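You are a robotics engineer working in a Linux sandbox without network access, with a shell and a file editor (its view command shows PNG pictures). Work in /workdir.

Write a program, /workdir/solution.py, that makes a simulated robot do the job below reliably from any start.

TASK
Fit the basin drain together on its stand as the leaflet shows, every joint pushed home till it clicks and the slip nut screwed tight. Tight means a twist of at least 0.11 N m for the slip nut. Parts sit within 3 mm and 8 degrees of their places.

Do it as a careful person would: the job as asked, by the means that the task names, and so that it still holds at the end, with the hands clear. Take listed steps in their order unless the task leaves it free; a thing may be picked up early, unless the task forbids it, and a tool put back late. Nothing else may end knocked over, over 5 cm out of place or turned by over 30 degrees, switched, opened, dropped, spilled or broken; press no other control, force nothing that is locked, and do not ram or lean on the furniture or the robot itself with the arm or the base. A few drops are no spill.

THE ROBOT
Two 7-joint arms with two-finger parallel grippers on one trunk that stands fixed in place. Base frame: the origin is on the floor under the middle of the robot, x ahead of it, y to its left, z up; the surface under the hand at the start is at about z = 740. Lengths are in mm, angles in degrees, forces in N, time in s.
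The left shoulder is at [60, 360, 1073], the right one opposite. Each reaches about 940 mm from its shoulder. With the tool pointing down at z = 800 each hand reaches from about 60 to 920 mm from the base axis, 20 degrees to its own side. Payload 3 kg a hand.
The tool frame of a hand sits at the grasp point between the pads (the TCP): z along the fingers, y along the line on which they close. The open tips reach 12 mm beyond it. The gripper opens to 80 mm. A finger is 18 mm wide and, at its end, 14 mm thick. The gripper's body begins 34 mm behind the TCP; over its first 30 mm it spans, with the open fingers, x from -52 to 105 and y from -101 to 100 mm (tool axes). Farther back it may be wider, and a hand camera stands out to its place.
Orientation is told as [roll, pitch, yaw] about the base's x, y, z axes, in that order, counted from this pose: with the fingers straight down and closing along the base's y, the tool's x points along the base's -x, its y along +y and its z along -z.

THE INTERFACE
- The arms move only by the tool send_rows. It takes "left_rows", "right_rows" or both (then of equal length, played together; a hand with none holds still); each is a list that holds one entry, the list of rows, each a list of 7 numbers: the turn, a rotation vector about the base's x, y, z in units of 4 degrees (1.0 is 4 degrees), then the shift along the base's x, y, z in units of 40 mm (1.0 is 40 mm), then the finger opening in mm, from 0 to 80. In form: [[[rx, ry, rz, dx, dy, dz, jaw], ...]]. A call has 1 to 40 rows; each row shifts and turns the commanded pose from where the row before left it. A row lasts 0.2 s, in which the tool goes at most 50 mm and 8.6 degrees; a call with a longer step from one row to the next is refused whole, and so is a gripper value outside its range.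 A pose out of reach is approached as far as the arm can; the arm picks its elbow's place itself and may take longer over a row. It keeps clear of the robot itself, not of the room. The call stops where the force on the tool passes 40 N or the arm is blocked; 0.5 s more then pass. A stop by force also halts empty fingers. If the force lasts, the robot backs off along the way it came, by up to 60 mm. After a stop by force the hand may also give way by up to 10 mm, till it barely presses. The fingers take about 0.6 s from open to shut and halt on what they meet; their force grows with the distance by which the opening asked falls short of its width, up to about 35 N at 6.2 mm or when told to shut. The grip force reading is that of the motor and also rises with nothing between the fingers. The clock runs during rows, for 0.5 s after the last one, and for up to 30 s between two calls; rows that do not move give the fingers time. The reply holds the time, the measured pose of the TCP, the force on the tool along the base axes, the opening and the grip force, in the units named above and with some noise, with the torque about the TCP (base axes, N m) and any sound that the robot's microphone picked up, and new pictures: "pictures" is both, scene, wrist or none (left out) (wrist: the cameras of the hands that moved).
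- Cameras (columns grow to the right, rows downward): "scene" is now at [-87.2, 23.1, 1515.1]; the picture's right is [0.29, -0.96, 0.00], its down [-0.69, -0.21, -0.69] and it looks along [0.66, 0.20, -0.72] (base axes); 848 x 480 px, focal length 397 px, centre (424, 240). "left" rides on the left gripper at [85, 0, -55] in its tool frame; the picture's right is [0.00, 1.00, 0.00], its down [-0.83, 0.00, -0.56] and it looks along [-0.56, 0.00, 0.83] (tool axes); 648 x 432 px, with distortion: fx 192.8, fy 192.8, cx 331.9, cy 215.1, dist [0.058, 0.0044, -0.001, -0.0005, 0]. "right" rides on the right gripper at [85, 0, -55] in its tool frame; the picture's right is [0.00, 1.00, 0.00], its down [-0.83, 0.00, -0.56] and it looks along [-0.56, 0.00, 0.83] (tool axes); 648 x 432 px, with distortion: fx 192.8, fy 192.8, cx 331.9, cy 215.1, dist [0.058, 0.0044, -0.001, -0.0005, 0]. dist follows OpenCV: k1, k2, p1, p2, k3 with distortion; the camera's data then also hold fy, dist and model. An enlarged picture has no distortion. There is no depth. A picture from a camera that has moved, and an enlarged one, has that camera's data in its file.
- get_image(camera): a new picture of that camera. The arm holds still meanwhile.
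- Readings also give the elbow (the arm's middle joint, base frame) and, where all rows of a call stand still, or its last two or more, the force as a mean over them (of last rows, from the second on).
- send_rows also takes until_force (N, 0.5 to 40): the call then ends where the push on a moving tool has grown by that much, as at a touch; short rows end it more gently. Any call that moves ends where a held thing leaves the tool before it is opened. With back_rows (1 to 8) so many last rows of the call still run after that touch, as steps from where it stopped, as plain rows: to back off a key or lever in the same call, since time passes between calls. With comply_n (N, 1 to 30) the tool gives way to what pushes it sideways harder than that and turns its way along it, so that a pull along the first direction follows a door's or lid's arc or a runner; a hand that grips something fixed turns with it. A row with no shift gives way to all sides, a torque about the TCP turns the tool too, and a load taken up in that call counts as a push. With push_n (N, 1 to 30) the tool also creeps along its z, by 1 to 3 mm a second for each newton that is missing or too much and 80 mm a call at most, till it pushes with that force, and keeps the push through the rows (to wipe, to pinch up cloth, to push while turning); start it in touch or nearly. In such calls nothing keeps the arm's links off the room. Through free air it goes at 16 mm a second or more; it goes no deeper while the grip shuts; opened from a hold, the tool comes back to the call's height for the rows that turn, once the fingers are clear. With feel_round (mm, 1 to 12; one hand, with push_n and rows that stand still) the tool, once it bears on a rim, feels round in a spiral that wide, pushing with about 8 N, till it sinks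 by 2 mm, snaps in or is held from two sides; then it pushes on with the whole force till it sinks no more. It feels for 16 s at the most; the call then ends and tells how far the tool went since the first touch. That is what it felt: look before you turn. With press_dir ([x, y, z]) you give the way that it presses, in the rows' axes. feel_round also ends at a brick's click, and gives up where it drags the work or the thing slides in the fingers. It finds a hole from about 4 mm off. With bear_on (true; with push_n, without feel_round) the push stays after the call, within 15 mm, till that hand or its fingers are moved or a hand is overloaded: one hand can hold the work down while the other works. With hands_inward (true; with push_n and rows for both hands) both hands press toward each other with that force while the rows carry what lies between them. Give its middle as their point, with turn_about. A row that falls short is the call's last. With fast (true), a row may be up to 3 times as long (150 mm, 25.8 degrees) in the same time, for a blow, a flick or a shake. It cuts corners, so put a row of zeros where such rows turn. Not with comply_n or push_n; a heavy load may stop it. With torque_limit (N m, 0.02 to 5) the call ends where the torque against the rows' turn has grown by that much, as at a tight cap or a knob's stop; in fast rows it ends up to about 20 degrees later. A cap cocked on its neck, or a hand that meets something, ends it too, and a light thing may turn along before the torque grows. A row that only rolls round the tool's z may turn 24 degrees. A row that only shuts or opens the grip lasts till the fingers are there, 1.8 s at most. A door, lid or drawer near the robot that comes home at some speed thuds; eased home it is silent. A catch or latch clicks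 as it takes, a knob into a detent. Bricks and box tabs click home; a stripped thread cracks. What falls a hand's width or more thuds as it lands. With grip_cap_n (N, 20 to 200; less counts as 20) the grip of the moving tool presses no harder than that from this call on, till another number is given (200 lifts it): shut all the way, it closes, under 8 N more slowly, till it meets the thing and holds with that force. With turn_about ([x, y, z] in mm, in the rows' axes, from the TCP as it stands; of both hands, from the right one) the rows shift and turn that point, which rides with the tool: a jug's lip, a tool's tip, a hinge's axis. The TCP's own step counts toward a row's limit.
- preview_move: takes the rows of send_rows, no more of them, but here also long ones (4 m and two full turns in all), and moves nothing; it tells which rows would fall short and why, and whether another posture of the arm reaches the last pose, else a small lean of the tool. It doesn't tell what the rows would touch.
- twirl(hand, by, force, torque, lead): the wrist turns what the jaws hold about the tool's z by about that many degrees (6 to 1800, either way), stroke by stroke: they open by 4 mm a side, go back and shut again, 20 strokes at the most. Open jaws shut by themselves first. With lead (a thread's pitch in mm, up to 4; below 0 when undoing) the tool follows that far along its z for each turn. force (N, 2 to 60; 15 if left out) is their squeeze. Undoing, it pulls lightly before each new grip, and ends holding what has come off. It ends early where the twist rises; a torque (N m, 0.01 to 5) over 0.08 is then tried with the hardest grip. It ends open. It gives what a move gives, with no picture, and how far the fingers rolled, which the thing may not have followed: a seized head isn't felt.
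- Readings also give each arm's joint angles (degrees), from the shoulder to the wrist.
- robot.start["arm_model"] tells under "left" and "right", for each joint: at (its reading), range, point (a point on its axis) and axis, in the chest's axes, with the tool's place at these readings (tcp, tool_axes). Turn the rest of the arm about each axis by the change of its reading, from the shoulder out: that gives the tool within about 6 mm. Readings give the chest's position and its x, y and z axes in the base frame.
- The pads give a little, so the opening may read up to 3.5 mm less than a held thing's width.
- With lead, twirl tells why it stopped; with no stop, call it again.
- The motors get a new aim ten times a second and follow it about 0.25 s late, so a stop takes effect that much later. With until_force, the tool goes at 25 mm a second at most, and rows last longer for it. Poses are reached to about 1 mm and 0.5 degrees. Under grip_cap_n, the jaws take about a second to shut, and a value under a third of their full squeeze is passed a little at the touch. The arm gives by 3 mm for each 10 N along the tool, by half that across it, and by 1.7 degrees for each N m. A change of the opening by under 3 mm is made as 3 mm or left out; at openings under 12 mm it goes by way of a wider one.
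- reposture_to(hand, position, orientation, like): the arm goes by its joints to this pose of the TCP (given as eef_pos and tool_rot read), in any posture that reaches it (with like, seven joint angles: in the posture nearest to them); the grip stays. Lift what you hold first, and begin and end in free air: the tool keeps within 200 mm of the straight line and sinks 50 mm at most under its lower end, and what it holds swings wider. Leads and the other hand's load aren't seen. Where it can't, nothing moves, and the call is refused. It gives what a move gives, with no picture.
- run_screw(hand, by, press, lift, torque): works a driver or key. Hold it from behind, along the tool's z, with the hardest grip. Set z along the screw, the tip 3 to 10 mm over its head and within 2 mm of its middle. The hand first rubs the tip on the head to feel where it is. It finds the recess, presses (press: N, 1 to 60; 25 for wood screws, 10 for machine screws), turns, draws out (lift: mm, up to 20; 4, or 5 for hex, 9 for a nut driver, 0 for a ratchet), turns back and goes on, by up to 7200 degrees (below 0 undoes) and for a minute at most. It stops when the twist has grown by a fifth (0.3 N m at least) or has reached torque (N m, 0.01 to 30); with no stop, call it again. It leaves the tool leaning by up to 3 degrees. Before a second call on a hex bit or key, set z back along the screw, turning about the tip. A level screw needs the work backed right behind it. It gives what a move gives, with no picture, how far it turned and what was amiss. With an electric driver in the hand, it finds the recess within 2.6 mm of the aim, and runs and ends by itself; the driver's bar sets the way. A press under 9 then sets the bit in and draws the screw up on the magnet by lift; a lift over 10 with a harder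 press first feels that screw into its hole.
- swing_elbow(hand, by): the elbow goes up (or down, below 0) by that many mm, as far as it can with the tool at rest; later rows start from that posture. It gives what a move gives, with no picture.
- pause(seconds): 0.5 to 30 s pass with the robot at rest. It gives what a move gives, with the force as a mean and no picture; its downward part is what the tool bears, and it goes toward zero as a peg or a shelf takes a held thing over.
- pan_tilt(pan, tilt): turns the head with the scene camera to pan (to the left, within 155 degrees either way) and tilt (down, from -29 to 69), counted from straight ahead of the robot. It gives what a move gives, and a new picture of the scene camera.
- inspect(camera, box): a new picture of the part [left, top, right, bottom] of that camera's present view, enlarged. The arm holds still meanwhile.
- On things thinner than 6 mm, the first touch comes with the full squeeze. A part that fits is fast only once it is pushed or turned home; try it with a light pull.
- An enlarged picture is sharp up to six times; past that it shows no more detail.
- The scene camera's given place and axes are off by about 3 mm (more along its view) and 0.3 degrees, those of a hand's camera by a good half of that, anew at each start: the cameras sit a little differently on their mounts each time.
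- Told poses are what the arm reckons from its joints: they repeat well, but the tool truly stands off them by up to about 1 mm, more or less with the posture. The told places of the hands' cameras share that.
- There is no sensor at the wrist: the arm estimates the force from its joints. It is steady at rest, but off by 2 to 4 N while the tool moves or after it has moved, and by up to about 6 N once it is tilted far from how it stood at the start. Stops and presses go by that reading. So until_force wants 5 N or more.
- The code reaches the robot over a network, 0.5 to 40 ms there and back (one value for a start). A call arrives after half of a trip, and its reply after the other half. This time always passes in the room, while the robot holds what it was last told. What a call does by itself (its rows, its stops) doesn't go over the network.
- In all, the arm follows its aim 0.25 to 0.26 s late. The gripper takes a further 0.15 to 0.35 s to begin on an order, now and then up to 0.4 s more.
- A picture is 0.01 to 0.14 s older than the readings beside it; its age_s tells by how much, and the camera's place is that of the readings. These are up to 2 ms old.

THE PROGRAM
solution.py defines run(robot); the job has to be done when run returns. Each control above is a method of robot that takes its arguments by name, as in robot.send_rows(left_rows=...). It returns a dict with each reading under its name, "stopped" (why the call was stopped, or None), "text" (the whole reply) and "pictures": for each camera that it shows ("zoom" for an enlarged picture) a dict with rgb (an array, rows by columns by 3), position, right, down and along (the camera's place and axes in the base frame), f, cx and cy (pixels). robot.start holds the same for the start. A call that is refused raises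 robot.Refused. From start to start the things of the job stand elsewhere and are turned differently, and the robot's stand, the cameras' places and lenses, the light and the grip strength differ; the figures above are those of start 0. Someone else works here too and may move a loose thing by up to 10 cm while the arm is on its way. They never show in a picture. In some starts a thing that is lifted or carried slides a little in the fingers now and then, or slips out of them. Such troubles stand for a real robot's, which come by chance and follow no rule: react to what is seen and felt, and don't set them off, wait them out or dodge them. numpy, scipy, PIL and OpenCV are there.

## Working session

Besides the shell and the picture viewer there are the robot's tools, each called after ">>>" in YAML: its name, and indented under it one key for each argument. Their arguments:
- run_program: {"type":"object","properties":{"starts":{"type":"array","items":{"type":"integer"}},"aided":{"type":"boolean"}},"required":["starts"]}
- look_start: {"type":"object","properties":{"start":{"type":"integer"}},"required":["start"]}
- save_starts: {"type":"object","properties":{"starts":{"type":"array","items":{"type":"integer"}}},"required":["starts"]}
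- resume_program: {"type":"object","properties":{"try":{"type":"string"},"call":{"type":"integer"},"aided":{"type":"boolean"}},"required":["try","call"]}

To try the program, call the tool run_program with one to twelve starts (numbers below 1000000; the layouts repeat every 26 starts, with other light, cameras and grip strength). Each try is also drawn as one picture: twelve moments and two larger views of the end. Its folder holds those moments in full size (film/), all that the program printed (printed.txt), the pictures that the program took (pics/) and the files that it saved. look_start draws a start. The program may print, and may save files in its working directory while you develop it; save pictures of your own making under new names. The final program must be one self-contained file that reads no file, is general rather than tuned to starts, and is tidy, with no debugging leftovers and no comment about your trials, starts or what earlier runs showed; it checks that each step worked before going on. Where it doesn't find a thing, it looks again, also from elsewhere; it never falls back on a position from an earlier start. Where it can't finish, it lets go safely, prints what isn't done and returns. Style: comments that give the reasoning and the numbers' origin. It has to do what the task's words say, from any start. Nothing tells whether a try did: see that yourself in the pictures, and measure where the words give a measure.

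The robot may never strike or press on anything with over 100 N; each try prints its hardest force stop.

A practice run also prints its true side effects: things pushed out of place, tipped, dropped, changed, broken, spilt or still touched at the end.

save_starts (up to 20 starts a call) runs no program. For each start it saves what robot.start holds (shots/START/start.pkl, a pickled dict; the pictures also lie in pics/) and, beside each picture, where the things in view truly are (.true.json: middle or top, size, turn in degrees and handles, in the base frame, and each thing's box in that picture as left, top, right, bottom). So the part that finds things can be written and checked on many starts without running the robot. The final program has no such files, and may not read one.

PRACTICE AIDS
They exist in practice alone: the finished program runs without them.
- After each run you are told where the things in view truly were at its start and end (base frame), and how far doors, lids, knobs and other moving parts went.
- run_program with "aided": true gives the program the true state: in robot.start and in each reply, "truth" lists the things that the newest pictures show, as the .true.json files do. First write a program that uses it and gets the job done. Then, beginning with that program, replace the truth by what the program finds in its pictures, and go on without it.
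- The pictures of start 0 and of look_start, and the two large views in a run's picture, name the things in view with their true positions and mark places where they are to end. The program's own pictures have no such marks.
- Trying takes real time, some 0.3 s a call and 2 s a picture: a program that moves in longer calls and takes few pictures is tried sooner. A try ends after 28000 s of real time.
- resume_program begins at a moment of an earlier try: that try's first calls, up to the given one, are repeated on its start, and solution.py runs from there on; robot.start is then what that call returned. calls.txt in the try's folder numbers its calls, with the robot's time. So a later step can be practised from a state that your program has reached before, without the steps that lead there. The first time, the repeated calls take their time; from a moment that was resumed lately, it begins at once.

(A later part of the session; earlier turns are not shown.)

```bash
cd /workdir/dev; cat d_plan.py
```

```text
# --------------------------------------------------------------------------------------- planning

class Joint:
    """Where a part belongs in the stand's frame, the way it goes there, and how far from first touch to home."""

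    def __init__(self, seat, way, depth=SOCKET):
        self.seat, self.way, self.depth = seat, way, depth


# In the leaflet's order.  Each seat follows from the one before, the parts' lengths and the depth of a socket.
JOINTS = {
    'medium pipe': Joint(shift([0, 0, 67]), -EZ),
    'tee': Joint(shift([0, 0, 142]), -EZ),
    'long pipe': Joint(shift([94, 0, 149.2]) @ turn(EY, 90), -EX),
    'trap': Joint(shift([126, 0, 149.2]), -EX),
    'adapter': Joint(shift([243, 0, 109.1]), -EZ),
    'tailpiece': Joint(shift([243, 0, 170]), -EZ, 40),
    'slip nut': Joint(shift([243, 0, 190]), -EZ, 35),
    'short pipe': Joint(shift([0, 0, 208]), -EZ),
    'cap': Joint(shift([0, 0, 221]), -EZ, 16),
}
STAND_OFF = 22.0  # between two parts while the hand looks at their joint
HOVER = 85.0      # the hand looks at a part from this far back: there its camera's axis meets the fingers'
PICK_LEAN = 62.0  # with a flatter hand, the wrist would be down among the other parts
FIT_LEAN = 100.0
SECOND_GRASP = 2.5  # what putting a part down in between costs; 1 is about a joint at the end of its range
BACK_OFF = 50.0   # then the fingers are clear of what they let go


def backed(T, by):
    return T @ shift(-by * EZ)


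def open_for(width):
    return min(80.0, width + 20.0)


def balls_at(T, balls):
    return np.concatenate([place(T, balls[:, :3]), np.broadcast_to(balls[:, 3:], (len(T), len(balls), 1))], 2)


class Room:
    """What an arm must keep clear of: the bench, the wall on the left, shapes, and the other arm as balls."""

    def __init__(self, wall, shapes, balls=np.zeros((0, 4))):
        self.wall, self.balls, self.shapes = wall, balls, []
        for shape in shapes:
            self.add(shape)

    def add(self, shape):
        skin = shape.skin()
        self.shapes.append((shape, skin.min(0), skin.max(0)))

    def clearance(self, balls):
        """For n sets of balls (n x m x 4), the room that each has; what is over 30 mm is not told apart."""
        P, r = balls[..., :3].reshape(-1, 3), balls[..., 3].ravel()
        room = np.minimum(np.minimum(self.wall - P[:, 1] - r, 30), 10 * (P[:, 2] - r - BENCH_Z))  # the bench's height is sure

        def near(low, high):
            return np.flatnonzero((np.abs(P - (low + high) / 2) - (high - low) / 2).max(1) < r + 30)

        for shape, low, high in self.shapes:
            i = near(low, high)
            room[i] = np.minimum(room[i], shape.distance(P[i]) - r[i])
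        if len(self.balls):
            i = near((self.balls[:, :3] - self.balls[:, 3:]).min(0), (self.balls[:, :3] + self.balls[:, 3:]).max(0))
            room[i] = np.minimum(room[i], (cdist(P[i], self.balls[:, :3]) - self.balls[:, 3]).min(1) - r[i])
        return room.reshape(balls.shape[:2]).min(1)


class Grasps:
    """All ways to hold a part, as the tool's poses in its frame, and the widths.

    Grasps of one kind differ only by a spin or a reversal that leaves the part looking the same.
    """

    def __init__(self, part):
        # The pads' middle is 4 mm beyond the TCP.  The trap has only one hold, and lies far out: it needs more choice.
        step, backs = (7.5, (4, 9)) if part is PARTS['trap'] else (15, (3,))
        steps = np.arange(0, 360, step)
        poses, widths = [], []
        for point, axis, width in part.holds:
            y = square_to(axis)[0]
            first = pose(np.column_stack([np.cross(y, axis), y, axis]), point)
            tools = np.array([first @ turn(EZ, a) for a in steps])[:, None] @ np.array([turn(EY, a) for a in steps])
            tools = np.array([backed(tools, back) for back in backs]).reshape(-1, 4, 4)
            for back, opening in ((0, width + 2), (0, open_for(width)), (20, open_for(width)), (40, open_for(width))):
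                balls = balls_at(backed(tools, back), hand_balls(opening)).reshape(-1, 4)
                tools = tools[(part.shape.distance(balls[:, :3]) - balls[:, 3]).reshape(len(tools), -1).min(1) > 0]
            poses.append(tools)
            widths += [width] * len(tools)
        self.poses, self.widths = np.concatenate(poses), np.array(widths)
        self.kinds = np.arange(len(self.poses))
        self.alike = np.eye(4)[None]
        if part.is_round:
            traits = self.poses[:, 2] * (np.sign(self.poses[:, 2, 3:]) if part.reversible else 1)
            self.kinds = np.unique(np.round(traits, 2) + 0.0, axis=0, return_inverse=True)[1].ravel()
            self.alike = np.array([turn(EZ, a) @ end for a in steps for end in [UPRIGHT, UPSIDE_DOWN][:1 + part.reversible]])

    def by_kind(self, costs):
        best = np.full(self.kinds.max() + 1, np.inf)
        np.minimum.at(best, self.kinds, costs)
        return best


@functools.cache
def grasps_of(name):
    return Grasps(PARTS[name])


def load_balls(part):
    return np.hstack([part.skin, np.zeros((len(part.skin), 1))])


def rate(arm, room, stations, lean=91.0):
    """The cost of n ways of doing a thing (inf: can't be done), and the arm's posture at the first station of each.

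    stations: the tool's poses (n x 4 x 4) and its balls, for each place that the hand goes through
    in straight moves.  lean: by how much the fingers may point away from straight down.
    """
    down = -stations[0][0][:, 2, 2]
    costs, postures = np.full(len(down), np.inf), np.zeros((len(down), 7))
    live = np.flatnonzero(down > np.cos(np.radians(lean)))
    gaps = np.full(len(down), 30.0)
    for tools, balls in stations[::-1]:
        if len(live):
            gaps[live] = np.minimum(gaps[live], room.clearance(balls_at(tools[live], balls)))
            live = live[gaps[live] > 0]
    strain, Q = np.zeros(len(down)), None
    for tools, _ in stations:
        if not len(live):
            return costs, postures
        first = Q is None
        Q, reached = arm.solve(tools[live], Q)
        if first:
            postures[live] = Q
        gaps[live] = np.minimum(gaps[live], room.clearance(arm.balls(Q)[1]))
        strain[live] = np.maximum(strain[live], arm.strain(Q)[0])
        good = reached & (gaps[live] > 0)
        live, Q = live[good], Q[good]
    costs[live] = strain[live] + 1.5 * np.exp(-gaps[live] / 5) + 0.6 * (1 - down[live])
    return costs, postures


def pick_stations(tools, width):
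    """Looking, coming in, and lifted; putting a part down is the same backwards."""
    wide = hand_balls(open_for(width))
    return [(backed(tools, HOVER), wide), (backed(tools, HOVER / 2), wide), (tools, wide), (moved(tools, 40 * EZ), hand_balls(width))]


def fit_stations(tools, width, way, depth):
    """Looking at the joint, half way, home, let go and backed off."""
    shut, loose = hand_balls(width + 2), hand_balls(width + 14)
    far = -(depth + STAND_OFF) * way
    return [(moved(tools, far), shut), (moved(tools, far / 2), shut), (tools, shut), (tools, loose),
            (backed(tools, BACK_OFF / 2), loose), (backed(tools, BACK_OFF), loose)]


def rate_grasps(arm, room, grasps, places, stations, lean, tried=True):
    """rate() for the grasps of a part (columns) at each of some places (rows)."""
    costs, postures = np.full((len(places), len(grasps.poses)), np.inf), np.zeros((len(places), len(grasps.poses), 7))
    for width in np.unique(grasps.widths):
        these = (grasps.widths == width) & tried
        found = rate(arm, room, stations((places[:, None] @ grasps.poses[these]).reshape(-1, 4, 4), width), lean)
        costs[:, these], postures[:, these] = found[0].reshape(len(places), -1), found[1].reshape(len(places), -1, 7)
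    return costs, postures


def spare_spots(room, size, front):
    """The clearest spot on the bench, not too far out, in each of some strips from right to left."""
    spots = []
    for y in np.arange(-220, room.wall - 200, 150):
        grid = np.mgrid[front + size:800:15, y:y + 150:15, 0:1].reshape(3, -1).T
        free = np.min([shape.distance(grid + (BENCH_Z + 20) * EZ) for shape, _, _ in room.shapes], axis=0)
        score = np.minimum(free, size + 45) - 0.12 * grid[:, 0]
        spots.append(grid[score.argmax()])
    return spots


def plan_pick(arms, rooms, name, T, fit_costs, front):
    """Chooses how to take the part that lies at T: (hand, grasp, posture at the hover, poses to put it down in).

    fit_costs tells for each hand what it costs to fit the part in each kind of grasp.  Where no
    grasp serves both for taking and for fitting, the part is put down another way in between.
    """
    part, grasps = PARTS[name], grasps_of(name)
    picks = {hand: rate_grasps(arm, rooms[hand], grasps, T[None], pick_stations, PICK_LEAN) for hand, arm in arms.items()}
    takes = {hand: picks[hand][0][0] for hand in arms}
    plans = [(costs.min(), hand, costs.argmin(), None) for hand in arms for costs in [takes[hand] + fit_costs[hand][grasps.kinds]]]
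    if min(plan[0] for plan in plans) > SECOND_GRASP:
        room = rooms['left']
        for lies in part.lies(30):
            places = np.array([moved(lie, spot) for spot in spare_spots(room, part.size, front) for lie in lies])
            places = places[room.clearance(balls_at(places, load_balls(part)) + [0, 0, 8, 0]) > 15]
            flat = Room(np.inf, []).clearance(balls_at(lies[0] @ grasps.poses, hand_balls(open_for(grasps.widths.min())))) > 0
            flat &= -(lies[0] @ grasps.poses)[:, 2, 2] > np.cos(np.radians(PICK_LEAN))

            def at_places(hand, kind_costs):
                """What each grasp costs at each place, for some of the cheaper kinds, plus their cost elsewhere."""
                kinds = np.unique(grasps.kinds[flat & np.isfinite(kind_costs[grasps.kinds])])
                kinds = kinds[np.argsort(kind_costs[kinds])][:60]
                kinds = kinds[::1 + len(kinds) // 30]
                tried = flat & np.isin(grasps.kinds, kinds)
                return rate_grasps(arms[hand], rooms[hand], grasps, places, pick_stations, PICK_LEAN, tried)[0] + kind_costs[grasps.kinds]

            if not len(places):
                continue
            onward = np.min([at_places(hand, fit_costs[hand]).min(1) for hand in arms], axis=0)
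            rolls = part.is_round and abs(lies[0][2, 2]) < 0.9
            places, onward = places[np.isfinite(onward)], onward[np.isfinite(onward)] + SECOND_GRASP + rolls
            for hand in arms if len(places) else ():
                costs = at_places(hand, grasps.by_kind(takes[hand])) + onward[:, None]
                kind = grasps.kinds[costs.min(0).argmin()]
                order = np.argsort(costs[:, grasps.kinds == kind].min(1))[:6]
                plans.append((costs.min(), hand, np.where(grasps.kinds == kind, takes[hand], np.inf).argmin(), places[order]))
    cost, hand, index, places = min(plans, key=lambda plan: plan[0])
    return None if np.isinf(cost) else (hand, index, picks[hand][1][0, index], places, cost)


def find_route(arm, room, start, goal, balls):
    """Postures that lead from start to goal by straight moves of the joints, or None.  balls: the hand and its load."""
    def sweep(Q):
        tools, links = arm.balls(Q)
        return tools[:, :3, 3], np.minimum(room.clearance(links), room.clearance(balls_at(tools, balls)))

    ends, spare = sweep(np.array([start, goal]))

    def is_free(a, b):
        spots, gaps = sweep(np.linspace(a, b, 3 + int(np.abs(b - a).max() / 1.5)))
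        # 18 mm of room, but near either end only what is there.
        return (gaps >= np.minimum((spare - 2 + 0.15 * cdist(spots, ends)).min(1), 18)).all()

    def raised(q, by):
        T = arm.chain(q[None])[0]
        return arm.solve(moved(T, by * EZ - 0.3 * by * unit((T[0, :3, 3] - arm.points[0]) * [1, 1, 0])), q)[0][0]

    heights = (0, 50, 110, 200)
    firsts, lasts = ([raised(q, h) if h else q for h in heights] for q in (start, goal))
    firsts = [(h, q) for h, q in zip(heights, firsts) if is_free(start, q)]
    lasts = [(h, q) for h, q in zip(heights, lasts) if is_free(q, goal)]
    pairs = sorted(((h + k, a, b) for h, a in firsts for k, b in lasts), key=lambda pair: pair[0])
    for _, a, b in pairs:
        if is_free(a, b):
            return [a, b, goal]
    scatter = np.random.default_rng(0)
    for _, a, b in pairs[::-1] * 8:
        between_them = np.clip(raised((a + b) / 2, 120) + scatter.normal(0, 20, 7), *arm.limits.T)
        if is_free(a, between_them) and is_free(between_them, b):
            return [a, between_them, b, goal]
    return None
```

```bash
cd /workdir/dev; cat e_job.py
```

```text
# ------------------------------------------------------------------------------------------ robot

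class Trouble(Exception):
    """A step did not work out; the job takes a fresh look and tries again."""


HANDS = ('left', 'right')
PARKED = {'left': (450, 480, 1170), 'right': (450, -330, 1150)}  # there neither arm hides the bench from the head
WORK_AREA = (500, -300, 980, 830)  # the part of the bench that the hands reach, as (x, y, x, y)


class Body:
    """The robot's calls, in terms of poses."""

    def __init__(self, robot):
        self.robot, self.now = robot, dict(robot.start)
        chest = pose(np.array(self.now['chest axes']).T, self.now['chest position'])
        self.arms = {hand: Arm(self.now['arm_model'][hand], chest) for hand in HANDS}
        self.lenses = dict(self.now['pictures'])
        self.mounts = {hand: inv(self.tool(hand)) @ self.camera_pose(hand) for hand in HANDS}
        self.jaws = {hand: 80.0 for hand in HANDS}
        self.carries = {}  # for a hand that carries a part, the width of that

    def camera_pose(self, camera):
        lens = self.lenses[camera]
        return pose(np.array([lens['right'], lens['down'], lens['along']]).T, lens['position'])

    def tool(self, hand):
        R = Rotation.from_euler('xyz', self.now[hand + '_tool_rot'], degrees=True).as_matrix()
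        return pose(R @ TOOL_DOWN, self.now[hand + '_eef_pos'])

    def joints(self, hand):
        return np.array(self.now[hand + '_joint angles'], float)

    def width(self, hand):
        return float(self.now[hand + '_grip_width'])

    def balls(self, hand, Q=None):
        """The arm and its hand as balls, as they stand or in the postures Q."""
        tools, links = self.arms[hand].balls(self.joints(hand)[None] if Q is None else Q)
        return np.concatenate([links, balls_at(tools, hand_balls(self.width(hand)))], 1).reshape(-1, 4)

    def call(self, control, **arguments):
        try:
            reply = getattr(self.robot, control)(**arguments)
        except self.robot.Refused as refusal:
            raise Trouble(f'{control} was refused: {refusal}') from None
        self.now.update(reply)
        for hand, width in list(self.carries.items()):
            if self.width(hand) < width - 10:
                del self.carries[hand]
                raise Trouble('the part slipped out of the fingers')
        return reply

    def rows(self, hand, count, turn_by=np.zeros(3), shift_by=np.zeros(3), **options):
        row = [*map(float, turn_by / 4 / count), *map(float, shift_by / 40 / count), float(self.jaws[hand])]
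        return self.call('send_rows', **{hand + '_rows': [[row] * count]}, pictures='none', **options)

    def move(self, hand, T, pace=20.0, **options):
        """Straight to the pose T, by pace mm a row; tells why the move was stopped, if it was."""
        shift_by, turn_by = gap(self.tool(hand), T)
        count = int(np.clip(np.ceil(max(norm(shift_by) / pace, norm(turn_by) / 5)), 1, 40))
        return self.rows(hand, count, turn_by, shift_by, **options)['stopped']

    def set_jaws(self, hand, opening):
        if opening > 0:
            self.carries.pop(hand, None)
        if opening != self.jaws[hand]:
            self.jaws[hand] = opening
            self.rows(hand, 1)

    def press(self, hand, way, force, count, **options):
        return self.rows(hand, count, push_n=force, press_dir=[float(c) for c in way], **options)

    def swing(self, hand, q):
        """To the posture q, in pieces short enough for the arm to go straight in its joints."""
        start = self.joints(hand)
        change = np.abs(q - start)
        for posture in np.linspace(start, q, 2 + int(change[:6].max() / 50))[1:] if change.max() > 1 else ():
            T = self.arms[hand].chain(posture[None])[0][0]
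            angles = Rotation.from_matrix(T[:3, :3] @ TOOL_DOWN).as_euler('xyz', degrees=True)
            reply = self.call('reposture_to', hand=hand, position=T[:3, 3].tolist(), orientation=angles.tolist(), like=posture.tolist())
            if reply['stopped']:
                raise Trouble(reply['stopped'])

    def enlarge(self, camera, low, high):
        """The enlarged picture of what lies between two directions (right, down; per unit of depth)."""
        lens = self.lenses[camera]
        size = lens['rgb'].shape[1::-1]
        low, high = (np.clip(np.array([lens['cx'], lens['cy']]) + lens['f'] * np.array(d), 0, size) for d in (low, high))
        if (high - low).min() < 20:
            raise Trouble('the camera does not see that place')
        return self.call('inspect', camera=camera, box=[int(c) for c in (*low, *high)])['pictures']['zoom']

    def look(self, hand, P, margin):
        """A view of the hand's camera that holds the points P with margin mm round them."""
        q = place(inv(self.tool(hand) @ self.mounts[hand]), P)
        depth = np.maximum(q[:, 2:], 30)
        picture = self.enlarge(hand, ((q[:, :2] - margin) / depth).min(0), ((q[:, :2] + margin) / depth).max(0))
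        return View([picture], hand_shape(self.width(hand) + 1).at(self.tool(hand)))

    def overview(self):
        """The work area from the head, in two enlarged halves: about 0.9 mm a pixel."""
        if self.now['head pan, tilt'][0] != 0:
            self.lenses['scene'] = self.call('pan_tilt', pan=0, tilt=42)['pictures']['scene']
        return [self.enlarge('scene', (left, -0.18), (left + 0.665, 0.196)) for left in (-0.82, -0.34)]


# -------------------------------------------------------------------------------------------- job

FOUND = 0.38  # the least merit that counts as having seen a part
# The surest first: what is found is left out of the picture when the next is sought.
SEARCH_ORDER = ('medium pipe', 'long pipe', 'short pipe', 'cap', 'trap', 'stand', 'tee', 'adapter', 'leaflet', 'slip nut', 'tailpiece')


class Job(Body):
    def __init__(self, robot):
        super().__init__(robot)
        self.parts = dict(PARTS)  # the stand's entry grows by what is fitted
        self.at = {}              # the poses of the stand, the leaflet and the loose parts
        self.fitted = {}          # the fitted parts' poses in the stand's frame
        self.rough = set()        # what only the head has seen: its camera is off by up to 15 mm on the bench
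        self.bias = np.zeros(3)   # that error, as far as the hands' cameras have shown it
        self.wall = self.front = self.stand_home = None

    # ---- what stands where

    def others(self, *but):
        return sum((self.parts[name].shape.at(T) for name, T in self.at.items() if name not in but), Shape())

    def room(self, hand, *but, balls=None):
        shapes = [self.parts[name].shape.at(T) for name, T in self.at.items() if name not in but]
        shapes.append(Shape().box([450, -900, BENCH_Z], [1200, -330, BENCH_Z + 100]))  # somebody else's things lie there
        other = self.balls(HANDS[hand == 'left'])
        return Room(self.wall or np.inf, shapes, other if balls is None else np.vstack([other, balls]))

    def survey(self):
        """Parks the arms and finds every thing afresh, as somebody may have moved it."""
        for hand in HANDS:
            self.park(hand)
        view = View(self.overview())
        view.eye += self.bias
        for name, T in list(self.at.items()):
            seen, merit = confirm(view, self.parts[name], T, self.others(name), reach=9.0)
            if merit < FOUND + 0.1:
                del self.at[name]
            elif name in self.rough or norm(gap(T, seen)[0]) > 8:
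                self.at[name] = seen
                self.rough.add(name)
        for name in SEARCH_ORDER:
            if name not in self.at and name not in self.fitted:
                area = (500, -300, 1150, 830) if name == 'leaflet' else WORK_AREA
                T, merit = search(view, self.parts[name], self.others(), area)
                if merit >= FOUND:
                    self.at[name] = T
                    self.rough.add(name)
        if self.wall is None:
            self.wall = wall_line(view, self.others())
            self.front = self.others().skin()[:, 0].min()
        missing = [name for name in SEARCH_ORDER if name not in self.at and name not in self.fitted]
        if missing:
            raise Trouble(f'not found: {missing}')
        if self.stand_home is None:
            self.stand_home = self.at['stand']

    def note(self, name, T):
        """Takes down a pose seen by a hand.  What the head got wrong here, it got wrong for the neighbours too."""
        error = gap(self.at[name], T)[0] * [1, 1, 0]
        if name in self.rough and norm(error) < 18:
            self.bias += error
            self.wall += error[1]
            for other in self.rough:
                self.at[other] = moved(self.at[other], error)
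        self.rough.discard(name)
        self.at[name] = T

    def see_stand(self, view, others):
        """Refines the stand's pose in a hand's view."""
        play = (10, 10, 2, 0.4, 0.4, 1.5)
        T, edges = settle(view, self.parts['stand'].shape, self.at['stand'], play, others, 14.0 if 'stand' in self.rough else 6.0)
        if edges < 0.3:
            raise Trouble('the stand is not where it was')
        self.note('stand', T)

    def see_hold(self, view, hand, name, hold):
        """The part's pose in the tool frame.  Between flat pads it can slide and swivel, but hardly shift across them."""
        tool = self.tool(hand)
        T, edges = settle(view, PARTS[name].shape, tool @ hold, (5, 2, 5, 1.5, 6, 3), Shape(), 7.0, tool[:3, :3], tool[:3, 3])
        if edges < 0.3:
            raise Trouble(f'the {name} is not in the fingers as it was')
        return inv(tool) @ T

    # ---- moving about

    def travel(self, hand, q, room, load=np.zeros((0, 4))):
        route = find_route(self.arms[hand], room, self.joints(hand), q, np.vstack([hand_balls(self.width(hand)), load]))
        if route is None:
            raise Trouble('no free way for the arm')
        for posture in route:
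            self.swing(hand, posture)

    def park(self, hand):
        T = self.tool(hand)
        if self.wall is None and T[1, 3] > 600:  # it may start between two studs of the wall: straight out of there first
            self.move(hand, moved(T, (600 - T[1, 3]) * EY))
        self.travel(hand, self.arms[hand].solve(pose(TOOL_DOWN, PARKED[hand])[None])[0][0], self.room(hand))

    def approach(self, hand, T):
        """To a pose next to things: slowly, so that a touch ends the move gently."""
        if self.move(hand, T, until_force=14):
            raise Trouble('the hand met something on its way')
        self.move(hand, T)

    def let_go(self, hand, opening):
        self.set_jaws(hand, opening)
        self.move(hand, backed(self.tool(hand), BACK_OFF))

    # ---- taking a part

    def stand_places(self, name):
        """Where the stand may be for this joint, with a cost.  For a level one it can be drawn toward the right arm."""
        places = [(self.at['stand'], 0.0)]
        if JOINTS[name].way[2] == 0:
            feet = np.mgrid[-70:276:23, -65:66:26, 15:16].reshape(3, -1).T
            for angle in (0, -25, -50):  # by 40 mm: it must stay within 50 of its place
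                T = pose(self.at['stand'][:3, :3], place(self.stand_home @ turn(EZ, angle), 40 * EX[None])[0])
                T[2, 3] = self.at['stand'][2, 3]
                if self.others('stand', name).distance(place(T, feet)).min() > 8:
                    places.append((T, 0.6))
        return places

    def fit_costs(self, name, hand):
        """What it costs that hand to fit the part, for each kind of grasp."""
        joint, grasps = JOINTS[name], grasps_of(name)
        costs = np.full(len(grasps.poses), np.inf)
        if joint.way[2] or hand == 'right':  # for a level joint the left hand has to hold the stand
            for stand, extra in self.stand_places(name):
                stations = functools.partial(fit_stations, way=stand[:3, :3] @ joint.way, depth=joint.depth)
                rated = rate_grasps(self.arms[hand], self.room_for(hand, name, stand), grasps, (stand @ joint.seat)[None], stations, FIT_LEAN)
                costs = np.minimum(costs, rated[0][0] + extra)
        return grasps.by_kind(costs)

    def room_for(self, hand, name, stand):
        room = self.room(hand, name, 'stand')
        room.add(self.parts['stand'].shape.at(stand))
        return room

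    def take(self, name):
        """Picks the part up.  Gives the hand, the part's pose in it, and where to put it down if it must be."""
        part, grasps = PARTS[name], grasps_of(name)
        for _ in range(3):
            rooms = {hand: self.room(hand, name) for hand in HANDS}
            plan = plan_pick(self.arms, rooms, name, self.at[name], {hand: self.fit_costs(name, hand) for hand in HANDS}, self.front)
            if plan is None:
                raise Trouble(f'no way to take the {name}')
            hand, index, posture, places, _ = plan
            width = grasps.widths[index]
            self.park(HANDS[hand == 'left'])
            self.set_jaws(hand, open_for(width))
            self.travel(hand, posture, self.room(hand))
            was = self.at[name]
            x, y, _ = place(was, part.middle[None])[0]
            view = self.look(hand, place(was, part.skin), 22)
            T, merit = search(view, part, self.others(name), (x - 25, y - 25, x + 26, y + 26))
            if merit < FOUND:
                del self.at[name]
                raise Trouble(f'the {name} is not where it was')
            self.note(name, part.nearest(T, was))
            tool = self.at[name] @ grasps.poses[index]
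            shift_by, turn_by = gap(self.tool(hand), backed(tool, HOVER))
            if norm(shift_by) < 25 and norm(turn_by) < 12 and \
                    np.isfinite(rate(self.arms[hand], self.room(hand, name), pick_stations(tool[None], width))[0][0]):
                break
        else:
            raise Trouble(f'no settled way to take the {name}')
        self.move(hand, backed(tool, HOVER - 15))
        self.approach(hand, tool)
        self.set_jaws(hand, 0)
        if not -5 < self.width(hand) - width < 2:  # the pads give by up to 3.5 mm
            raise Trouble(f'the fingers did not close on the {name}')
        self.carries[hand] = width
        hold = inv(self.tool(hand)) @ self.at.pop(name)
        self.move(hand, moved(self.tool(hand), 40 * EZ), pace=10)
        return hand, self.see_hold(self.look(hand, place(self.tool(hand) @ hold, part.skin), 15), hand, name, hold), places

    def put_down(self, hand, name, hold, places):
        part, width = PARTS[name], self.carries[hand]
        tools = (places[:, None] @ grasps_of(name).alike).reshape(-1, 4, 4) @ inv(hold)
        room = self.room(hand)
        stations = pick_stations(tools, width)
        costs, postures = rate(self.arms[hand], room, stations[-1:] + stations[-2::-1])
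        best = (costs + 0.3 * (np.arange(len(costs)) * len(places) // len(costs))).argmin()
        if np.isinf(costs[best]):
            raise Trouble(f'no place to put the {name} down')
        self.travel(hand, postures[best], room, balls_at(hold[None], load_balls(part))[0])
        goal = tools[best] @ hold
        hold = self.see_hold(self.look(hand, place(self.tool(hand) @ hold, part.skin), 15), hand, name, hold)
        tool = part.nearest(goal, self.tool(hand) @ hold) @ inv(hold)
        self.move(hand, moved(tool, 12 * EZ), pace=10)
        self.move(hand, moved(tool, -2 * EZ), pace=2, until_force=5)
        self.at[name] = moved(self.tool(hand) @ hold, 0 * EZ)
        self.let_go(hand, open_for(width))

    # ---- fitting it

    def steady_stand(self, stand, keep_clear):
        """The left hand takes the tee, as the stand slides at 5 N, and draws the stand to the pose given."""
        grasps, arm = grasps_of('tee'), self.arms['left']

        def stations(tools, width):
            there = [(stand @ inv(self.at['stand']) @ tools, hand_balls(width + 12))]
            return pick_stations(tools, width + 0)[:3]

        room = self.room('left', balls=keep_clear - [*gap(self.at['stand'], stand)[0], -10])
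        costs, postures = rate_grasps(arm, room, grasps, (self.at['stand'] @ self.fitted['tee'])[None], stations, FIT_LEAN)
        index = (costs[0] + np.abs(grasps.poses[:, 2, 3] - 7.2) / 60).argmin()  # best at the height of the push
        if np.isinf(costs[0, index]):
            raise Trouble('no way to hold the stand')
        self.set_jaws('left', open_for(grasps.widths[index]))
        self.travel('left', postures[0, index], self.room('left'))
        self.see_stand(self.look('left', place(self.at['stand'] @ self.fitted['tee'], PARTS['tee'].skin), 50), self.others('stand'))
        tool = self.at['stand'] @ self.fitted['tee'] @ grasps.poses[index]
        self.move('left', backed(tool, HOVER - 15))
        self.approach('left', tool)
        self.set_jaws('left', 0)
        if not -5 < self.width('left') - grasps.widths[index] < 2:
            raise Trouble('the left hand did not get hold of the tee')
        drawn = gap(self.at['stand'], stand)[0] * [1, 1, 0]
        if norm(drawn) > 20:
            self.move('left', moved(self.tool('left'), drawn), pace=5)
            self.at['stand'] = moved(self.at['stand'], drawn)

    def bring(self, hand, name, hold):
        """Carries the part to just short of its joint; False if that can't be done as it is held."""
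        joint, part, width = JOINTS[name], PARTS[name], self.carries[hand]
        options = []
        for stand, extra in self.stand_places(name) if joint.way[2] or hand == 'right' else ():
            tools = stand @ joint.seat @ grasps_of(name).alike @ inv(hold)
            stations = fit_stations(tools, width, stand[:3, :3] @ joint.way, joint.depth)
            costs, postures = rate(self.arms[hand], self.room_for(hand, name, stand), stations, FIT_LEAN + 5)
            best = costs.argmin()
            options.append((costs[best] + extra, stand, postures[best], np.array([poses[best] for poses, _ in stations])))
        cost, stand, posture, path = min(options, key=lambda option: option[0], default=(np.inf, None, None, None))
        if np.isinf(cost):
            return False
        if joint.way[2] == 0:
            self.steady_stand(stand, self.balls(hand, self.arms[hand].solve(path, posture)[0]))
        self.travel(hand, posture, self.room(hand), balls_at(hold[None], load_balls(part))[0])
        return True

    def line_up(self, hand, name, hold):
        """Sees part and joint in one picture, so that the camera's errors cancel; gives the tool's pose at home."""
        joint, part = JOINTS[name], PARTS[name]
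        for _ in range(4):
            held = self.tool(hand) @ hold
            view = self.look(hand, np.vstack([place(held, part.skin), place(self.at['stand'] @ joint.seat, part.skin)]), 45)
            hold = self.see_hold(view, hand, name, hold)
            held = self.tool(hand) @ hold
            self.see_stand(view, self.others('stand') + part.shape.at(held))
            home = part.nearest(self.at['stand'] @ joint.seat, held) @ inv(hold)
            way = self.at['stand'][:3, :3] @ joint.way
            shift_by, turn_by = gap(self.tool(hand), moved(home, -(joint.depth + STAND_OFF) * way))
            if norm(shift_by) < 4 and norm(turn_by) < 2:
                return home, way, hold
            self.move(hand, moved(home, -(joint.depth + STAND_OFF) * way), pace=8)
        raise Trouble(f'the {name} does not line up')

    def push_home(self, hand, name, hold):
        joint = JOINTS[name]
        home, way, hold = self.line_up(hand, name, hold)
        self.move(hand, moved(home, -(joint.depth + 8) * way), pace=8)
        self.move(hand, moved(home, -(joint.depth + 2) * way), pace=4)
        heard = self.press(hand, way, 8, 5, feel_round=4)['text']
        if gap(self.tool(hand), home)[0] @ way < joint.depth / 2:
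            for force in (22, 30):
                if 'snap' not in heard:
                    heard = self.press(hand, way, force, 8)['text']
        self.press(hand, way, 1, 8)
        if 'snap' not in heard:
            self.move(hand, moved(self.tool(hand), -(joint.depth + STAND_OFF) * way), pace=5)
            raise Trouble(f'the {name} did not click home')
        self.fitted[name] = joint.seat
        self.parts['stand'] = make_stand(sum((PARTS[n].shape.at(T) for n, T in self.fitted.items()), Shape()))
        self.let_go(hand, min(80, self.carries[hand] + 14))
        if joint.way[2] == 0:
            self.let_go('left', 76)

    def fit(self, name):
        self.survey()
        for _ in range(3):
            hand, hold, places = self.take(name)
            if places is None and self.bring(hand, name, hold):
                return self.push_home(hand, name, hold)
            if places is None:
                raise Trouble(f'the {name} is not held as planned')
            self.put_down(hand, name, hold, places)


def run(robot):
    job = Job(robot)
    for name in JOINTS:
        if name not in job.fitted:
            job.fit(name)
```

```bash
cd /workdir/dev; cat f_dev.py mkd.sh mk.sh lib.py t_plan.py both.sh mont.py; ls ../runs/012_start18 ../runs/012_start18/pics; cat ../runs/012_start18/log.txt
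```

```text
# ============ development wrapper
import pickle, time, traceback, base64
np.set_printoptions(precision=1,suppress=True,linewidth=250)
TN={'stand':'drain stand','medium pipe':'medium drain pipe','tee':'sanitary tee','long pipe':'long drain pipe','trap':'drain trap','adapter':'trap adapter','tailpiece':'chrome tailpiece','slip nut':'slip nut','short pipe':'short drain pipe','cap':'test cap'}
class D: f=None; n=0; truth={}; name=''; job=None; k=0; view=None; im=None
def log(*a): print(*a,file=D.f,flush=True)
def tr(*names): return ' | '.join('%s %s y%s t%s'%(n[:4],[int(c) for c in D.truth[TN[n]]['centre']],D.truth[TN[n]]['yaw'],D.truth[TN[n]]['tilt']) for n in names if TN.get(n) in D.truth)
class Spy:
    def __init__(s,r): s.r=r; s.start=r.start; s.Refused=r.Refused
    def __getattr__(s,c):
        def f(**k):
            D.n+=1
            try: r=getattr(s.r,c)(**k)
            except s.r.Refused as e: D.n-=1; log('REFUSED',c,k,e); raise
            for t in r.get('truth') or []: D.truth[t['name']]=t
            if c in('send_rows','reposture_to','twirl'):
                h=k.get('hand') or ('left' if 'left_rows' in k else 'right')
                o={a:np.round(b,2).tolist() for a,b in k.items() if a not in('hand','left_rows','right_rows','pictures','position','orientation','like','press_dir','turn_about')}
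                known=('t:','left_','right_','chest','head','left joints','right joints','stops so far','truth')
                extra=[l for l in r['text'].split('\n') if l and not l.startswith(known)]
                dq=' dq%.0f'%np.abs(np.array(k['like'])-r[h+'_joint angles']).max() if 'like' in k else ''
                log('  %d %s %s t%.0f'%(D.n,c[:4],h[0],r['t']),o or '',np.array(r[h+'_eef_pos']),np.array(r[h+'_tool_rot']),'F',np.array(r[h+'_ft_force']),'w%.1f'%r[h+'_grip_width']+dq,extra or '',tr(D.name,'stand') if o or extra else '')
            return r
        return f
def rgb_of(v):
    l,a,b=cv2.split(v.tones); g=l-(a-b)/3
    return np.clip(np.exp(np.dstack([g-b,g,g+a]))-10,0,255).astype(np.uint8).copy()
def flush():
    if D.view is not None: cv2.imwrite('v%03d.jpg'%D.k,D.im)
    D.view=None
def mark(v,shape,others=Shape(),col=(0,255,0)):
    if v is not D.view:
        flush(); D.view=v; D.im=rgb_of(v); D.k=D.n
    for u in v.pixels(v.outline(shape,others)[0]): cv2.circle(D.im,tuple(int(x) for x in np.round(u*16)),10,col,-1,cv2.LINE_AA,4)
def wrap(cls,name,after):
    old=getattr(cls,name) if isinstance(cls,type) else cls[name]
    def new(*a,**k):
        t=time.process_time(); r=old(*a,**k); after(r,time.process_time()-t,*a,**k); return r
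    if isinstance(cls,type): setattr(cls,name,new)
    else: cls[name]=new
def pname(part): return next((n for n,p in PARTS.items() if p is part),'stand')
def err(n,T):
    c=place(T,(np.array([102.5,0,23.5]) if n=='stand' else PARTS[n].middle)[None])[0]
    return '%s err%s'%(c,c-D.truth[TN[n]]['centre'] if TN.get(n) in D.truth else '')
def a_search(r,t,view,part,others,area):
    log('search',pname(part),'m%.2f'%r[1],'' if r[0] is None else err(pname(part),r[0]),'%.1fs'%t)
    mark(view,part.shape.at(r[0] if r[0] is not None else np.eye(4)),others)
def a_settle(r,t,view,shape,T,play,others,*a,**k):
    if play is not ON_BENCH:
        n=next((n for n,p in PARTS.items() if p.shape is shape),'stand'); d,w=gap(T,r[0])
        log('settle',n,'v%03d e%.2f'%(D.n,r[1]),'moved',d,w,err(n,r[0]),'yaw%.1f'%heading(r[0][:3,0])); mark(view,shape.at(r[0]),others,(0,255,0) if n=='stand' else (255,0,255))
def a_plan(r,t,arms,rooms,name,T,*a):
    log('plan',name,None if r is None else (r[0],'cost %.1f'%r[4],'hold',grasps_of(name).poses[r[1]][:3,3],'z',grasps_of(name).poses[r[1]][:3,2],'q',r[2].round(),None if r[3] is None else r[3][0][:3,3]),'%.1fs'%t)
G=globals(); wrap(G,'search',a_search); wrap(G,'settle',a_settle); wrap(G,'plan_pick',a_plan)
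KEEP=('lenses','mounts','jaws','carries','at','fitted','rough','bias','wall','front','stand_home','arms')
_fit=Job.fit
def fit(self,name):
    D.name=name; D.job=self; log('=====',name,'call',D.n,'cpu %.0f'%time.process_time())
    st={k:v for k,v in self.__dict__.items() if k not in('robot','now','parts','arms')}
    st['lenses']={k:{**v,'rgb':v['rgb'].shape} for k,v in st['lenses'].items()}
    pickle.dump((st,D.model),open('state_%d.pkl'%D.n,'wb'))
    return _fit(self,name)
Job.fit=fit
_run=run; _init=Job.__init__
def run(robot):
    D.f=open('log.txt','w'); spy=Spy(robot)
    for t in robot.start.get('truth') or []: D.truth[t['name']]=t
    if 'STATE' in G:
        st,D.model=pickle.loads(base64.b64decode(STATE)); D.n=CALL
        st['lenses']={k:{**v,'rgb':np.zeros(v['rgb'],np.uint8)} for k,v in st['lenses'].items()}
        spy.start={**robot.start,'arm_model':D.model,'pictures':st['lenses']}
        def init(self,r):
            _init(self,r); self.__dict__.update(st)
            self.parts['stand']=make_stand(sum((PARTS[n].shape.at(T) for n,T in self.fitted.items()), Shape()))
        Job.__init__=init
    else: D.model=robot.start['arm_model']
    try: _run(spy)
    except Exception: log(traceback.format_exc()); print(traceback.format_exc()[-400:])
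    flush(); log('cpu %.0f'%time.process_time())
#!/bin/bash
# mkd.sh [state.pkl] [extra.py] : dev build
cd /workdir/dev; cat a_geom.py b_arm.py c_vision.py d_plan.py e_job.py f_dev.py > ../solution.py
for a in "$@"; do case $a in *.pkl) n=${a##*_}; echo "STATE='$(base64 -w0 $a)'; CALL=${n%.pkl}" >> ../solution.py;; *) cat $a >> ../solution.py;; esac; done
python3 -m py_compile ../solution.py
#!/bin/bash
# usage: mk.sh files... -> solution.py
cd /workdir/dev; cat "$@" > ../solution.py
import pickle,time,glob,sys,os
exec(''.join(open('/workdir/dev/'+f).read() for f in ['a_geom.py','b_arm.py','c_vision.py','d_plan.py'] if os.path.exists('/workdir/dev/'+f)))
np.set_printoptions(precision=2,suppress=True,linewidth=200)
TN={'stand':'drain stand','medium pipe':'medium drain pipe','tee':'sanitary tee','long pipe':'long drain pipe','trap':'drain trap','adapter':'trap adapter','tailpiece':'chrome tailpiece','slip nut':'slip nut','short pipe':'short drain pipe','cap':'test cap','leaflet':'leaflet'}
def centre(n,T): return place(T,(np.array([102.5,0,23.5]) if n=='stand' else PARTS[n].middle)[None])[0]
def rgb_of(v):
    l,a,b=cv2.split(v.tones); g=l-(a-b)/3
    return np.clip(np.exp(np.dstack([g-b,g,g+a]))-10,0,255).astype(np.uint8).copy()
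def draw(v,im,shape,others=Shape(),col=(0,255,0)):
    P,_=v.outline(shape,others)
    for u in v.pixels(P): cv2.circle(im,tuple(int(x) for x in np.round(u*16)),10,col,-1,cv2.LINE_AA,4)
from lib import *
import json
def layout(s):
    st=pickle.load(open(f'../shots/{s}/start.pkl','rb')); th={}
    for c in ['scene','left','right']:
        for t in json.load(open(f'../shots/{s}/pics/000_{c}.true.json'))['things']: th.setdefault(t['name'],t)
    at={}
    for n,k in TN.items():
        if n=='leaflet': continue
        t=th[k]; p=PARTS[n]; c=np.array(t['centre'])*[1,1,0]; Y=turn(EZ,t['yaw'])
        if n=='stand': at[n]=shift(c+740*EZ)@Y@shift([-102.5,0,0])
        elif n=='trap': at[n]=shift(c)@turn(EZ,t['yaw']+90)@p.rests[0]
        elif t['tilt']<45: at[n]=shift(c)@Y@p.rests[0]
        else: at[n]=shift(c)@Y@p.rests[1]
    at['leaflet']=shift([max(at['stand'][0,3]+125,900),at['stand'][1,3]-100,740]) if s!=3 else shift([912,173,740])
    return st,at

if __name__=='__main__':
  for s in map(int,sys.argv[1:]):
    st,at=layout(s); chest=pose(np.array(st['chest axes']).T,st['chest position']); A={h:Arm(st['arm_model'][h],chest) for h in('left','right')}
    wall={1:830,21:778}.get(s,731); out=[]; t0=time.time(); front=min(place(T,PARTS[n].skin)[:,0].min() for n,T in at.items())
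    for n,j in JOINTS.items():
        room=Room(wall,[PARTS[k].shape.at(T) for k,T in at.items() if k!=n]); g=grasps_of(n); seat=at['stand']@j.seat; way=at['stand'][:3,:3]@j.way
        fc={h:g.by_kind(rate_grasps(A[h],room,g,seat[None],lambda T,w:fit_stations(T,w,way,j.depth),100)[0][0]) for h in A}
        if j.way[0]: fc['left']=fc['left']+10
        p=plan_pick(A,{h:room for h in A},n,at[n],fc,front)
        out.append('%s:%s'%(n[:3],'%s%.1f(%d)%s'%(p[0][0],p[4],round(between((at[n]@g.poses[p[1]])[:3,2],-EZ)),'' if p[3] is None else '>%d,%d'%tuple(p[3][0][:2,3])) if p else 'NONE')); at[n]=seat
    print(s,' '.join(out),'%.0fs'%(time.time()-t0),flush=True)
#!/bin/bash
export OMP_NUM_THREADS=1; python3 $1 $(seq 0 12) > /tmp/a.txt 2>&1 &  python3 $1 $(seq 13 25) > /tmp/b.txt 2>&1; wait; cat /tmp/a.txt /tmp/b.txt
import sys
from PIL import Image, ImageDraw
# mont.py out cols cellw files...
out,cols,cw=sys.argv[1],int(sys.argv[2]),int(sys.argv[3]); fs=sys.argv[4:]
ims=[Image.open(f).convert('RGB') for f in fs]
ims=[i.resize((cw,int(i.height*cw/i.width)),Image.LANCZOS) for i in ims]
ch=max(i.height for i in ims)
W=Image.new('RGB',(cols*cw,ch*((len(ims)+cols-1)//cols)))
for k,i in enumerate(ims):
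    ImageDraw.Draw(i).text((3,3),'/'.join(fs[k].split('/')[-1:]),fill=(0,255,255))
    W.paste(i,((k%cols)*cw,(k//cols)*ch))
W.save(out)
../runs/012_start18:
calls.txt
film
film.png
log.txt
pics
printed.txt
solution.py
state_0.pkl
v007.jpg
v012.jpg
v018.jpg
v023.jpg

../runs/012_start18/pics:
000_left.json
000_left.png
000_right.json
000_right.png
000_scene.json
000_scene.png
006_scene.json
006_scene.png
007_zoom.json
007_zoom.png
008_zoom.json
008_zoom.png
015_zoom.json
015_zoom.png
022_zoom.json
022_zoom.png
028_zoom.json
028_zoom.png
===== medium pipe call 0 cpu 0
  1 repo l t2  [ 450.2  480.6 1170.3] [ 0.   0.1 -0.1] F [ 0.3 -0.6 -1. ] w79.9 dq1  
  2 repo l t2  [ 450.1  480.4 1170.1] [ 0.   0.1 -0.1] F [ 0.2 -0.7 -0.8] w79.9 dq1  
  3 repo r t4  [ 600.9 -203.1 1134.7] [-1.2 -0.5  0.1] F [ 0.4 -0.7 -1.8] w79.9 dq1  
  4 repo r t6  [ 449.9 -330.2 1150.4] [-0.1  0.   0.2] F [ 0.2 -0.9  0.5] w79.9 dq0  
search medium pipe m0.78 [707.9 526.9 763.8] err[ 9.9  1.9 -0.2] 0.1s
search long pipe m0.80 [622.4 260.1 763.8] err[ 8.4  1.1 -0.2] 0.1s
search short pipe m0.82 [611.3  75.3 763.8] err[ 6.3  0.3 -0.2] 0.1s
search cap m0.89 [606.5 628.7 749.7] err[10.5  2.7 -0.3] 0.2s
search trap m0.74 [ 699.  -128.3  768.5] err[ 5.   1.7 -0.5] 3.2s
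search stand m0.81 [736. 180. 763.] err[ 7.  1. -0.] 1.5s
search tee m0.81 [755.6 419.9 794.7] err[ 9.6  1.9 -0.3] 3.1s
search adapter m0.83 [576.1 482.3 762.8] err[ 8.1  1.3 -0.2] 0.6s
search leaflet m0.78 [894.2 173.6 806.9] err 0.7s
search slip nut m0.84 [604.4 365.9 747.9] err[ 8.4  1.9 -0.1] 0.5s
search tailpiece m0.60 [823.9 538.3 794.9] err[ 9.9  1.3 -0.1] 0.3s
plan medium pipe ('left', 'cost 1.2', 'hold', array([ 0.8,  2.9, 25. ]), 'z', array([-0.3, -1. , -0. ]), 'q', array([ -22.,   35.,    4.,  106.,   19.,   31., -157.]), None) 0.2s
  8 send l t20  [ 450.1  480.1 1169.8] [ 0.   0.1 -0.1] F [-1.  -1.  -0.6] w67.9  
  9 repo l t22  [ 613.1  516.1 1047.4] [  3.2  -8.2 -64.5] F [-0.7 -0.5  0.4] w67.9 dq2  
  10 repo l t24  [703.1 559.8 849.1] [  14.8    0.  -122.8] F [ 1.5 -1.3  1.7] w67.9 dq2  
  11 repo l t25  [702.8 559.9 849. ] [  14.8    0.  -122.7] F [ 1.4 -1.1  1.8] w67.9 dq2  
search medium pipe m0.75 [698.1 525.6 764.1] err[0.1 0.6 0.1] 0.1s
  13 send l t26  [695.1 557.7 834.8] [  15.1    0.2 -122.7] F [1.5 0.6 0.6] w67.9  
  14 send l t29 {'until_force': 14} [711.2 546.1 767.2] [  15.2    0.2 -122.7] F [ 0.1  0.8 -0.1] w67.9  medi [698, 525, 764] y-33.0 t90 | stan [729, 179, 763] y-90.0 t0
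  15 send l t30  [709.9 546.7 766.4] [  14.7   -0.1 -122.2] F [0.9 0.7 0.4] w67.9  
  16 send l t32  [710.  547.1 766.3] [  14.7   -0.1 -122.2] F [1.  0.9 0.4] w46.1  
  17 send l t33  [709.9 547.3 806.2] [  14.7   -0.1 -122.2] F [ 0.5  0.7 -2.1] w46.1  
settle medium pipe v018 e0.79 moved [-0.6  0.6  1.8] [-0.3  0.2  0.9] [697.3 526.3 805.7] err[0.3 1.3 1.7] yaw148.4
  19 repo l t35  [ 652.9  530.2 1007.2] [  14.8   -0.2 -122.4] F [ 0.8  0.  -1.5] w46.1 dq2  
  20 repo l t37  [647.2 412.3 892.7] [ -28.7   19.5 -121.7] F [ 1.6  0.9 -0.1] w46.1 dq1  
  21 repo l t39  [713.  283.  920.8] [-102.7   88.9  151.8] F [-2.3  1.9  1.4] w46.1 dq1  
  22 repo l t40  [728.2 280.4 871.2] [-98.8  89.  155.8] F [-2.5 -0.5 -1.7] w46.1 dq1  
settle medium pipe v023 e0.78 moved [0.1 0.8 1. ] [ 0.1 -0.3 -0. ] [728.5 281.9 847.7] err[-0.5 -2.1  2.7] yaw179.3
settle stand v023 e0.00 moved [0. 0. 0.] [0. 0. 0.] [726.2 178.6 763. ] err[-2.8 -0.4 -0. ] yaw-90.7
Traceback (most recent call last):
  File "solution.py", line 1378, in run
    try: _run(spy)
         ~~~~^^^^^
  File "solution.py", line 1299, in run
    job.fit(name)
    ~~~~~~~^^^^^^
  File "solution.py", line 1363, in fit
    return _fit(self,name)
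  File "solution.py", line 1289, in fit
    return self.push_home(hand, name, hold)
           ~~~~~~~~~~~~~~^^^^^^^^^^^^^^^^^^
  File "solution.py", line 1266, in push_home
    home, way, hold = self.line_up(hand, name, hold)
                      ~~~~~~~~~~~~^^^^^^^^^^^^^^^^^^
  File "solution.py", line 1255, in line_up
    self.see_stand(view, self.others('stand') + part.shape.at(held))
    ~~~~~~~~~~~~~~^^^^^^^^^^^^^^^^^^^^^^^^^^^^^^^^^^^^^^^^^^^^^^^^^^
  File "solution.py", line 1078, in see_stand
    raise Trouble('the stand is not where it was')
<run_path>.Trouble: the stand is not where it was

cpu 13
```

View /workdir/runs/012_start18/v023.jpg

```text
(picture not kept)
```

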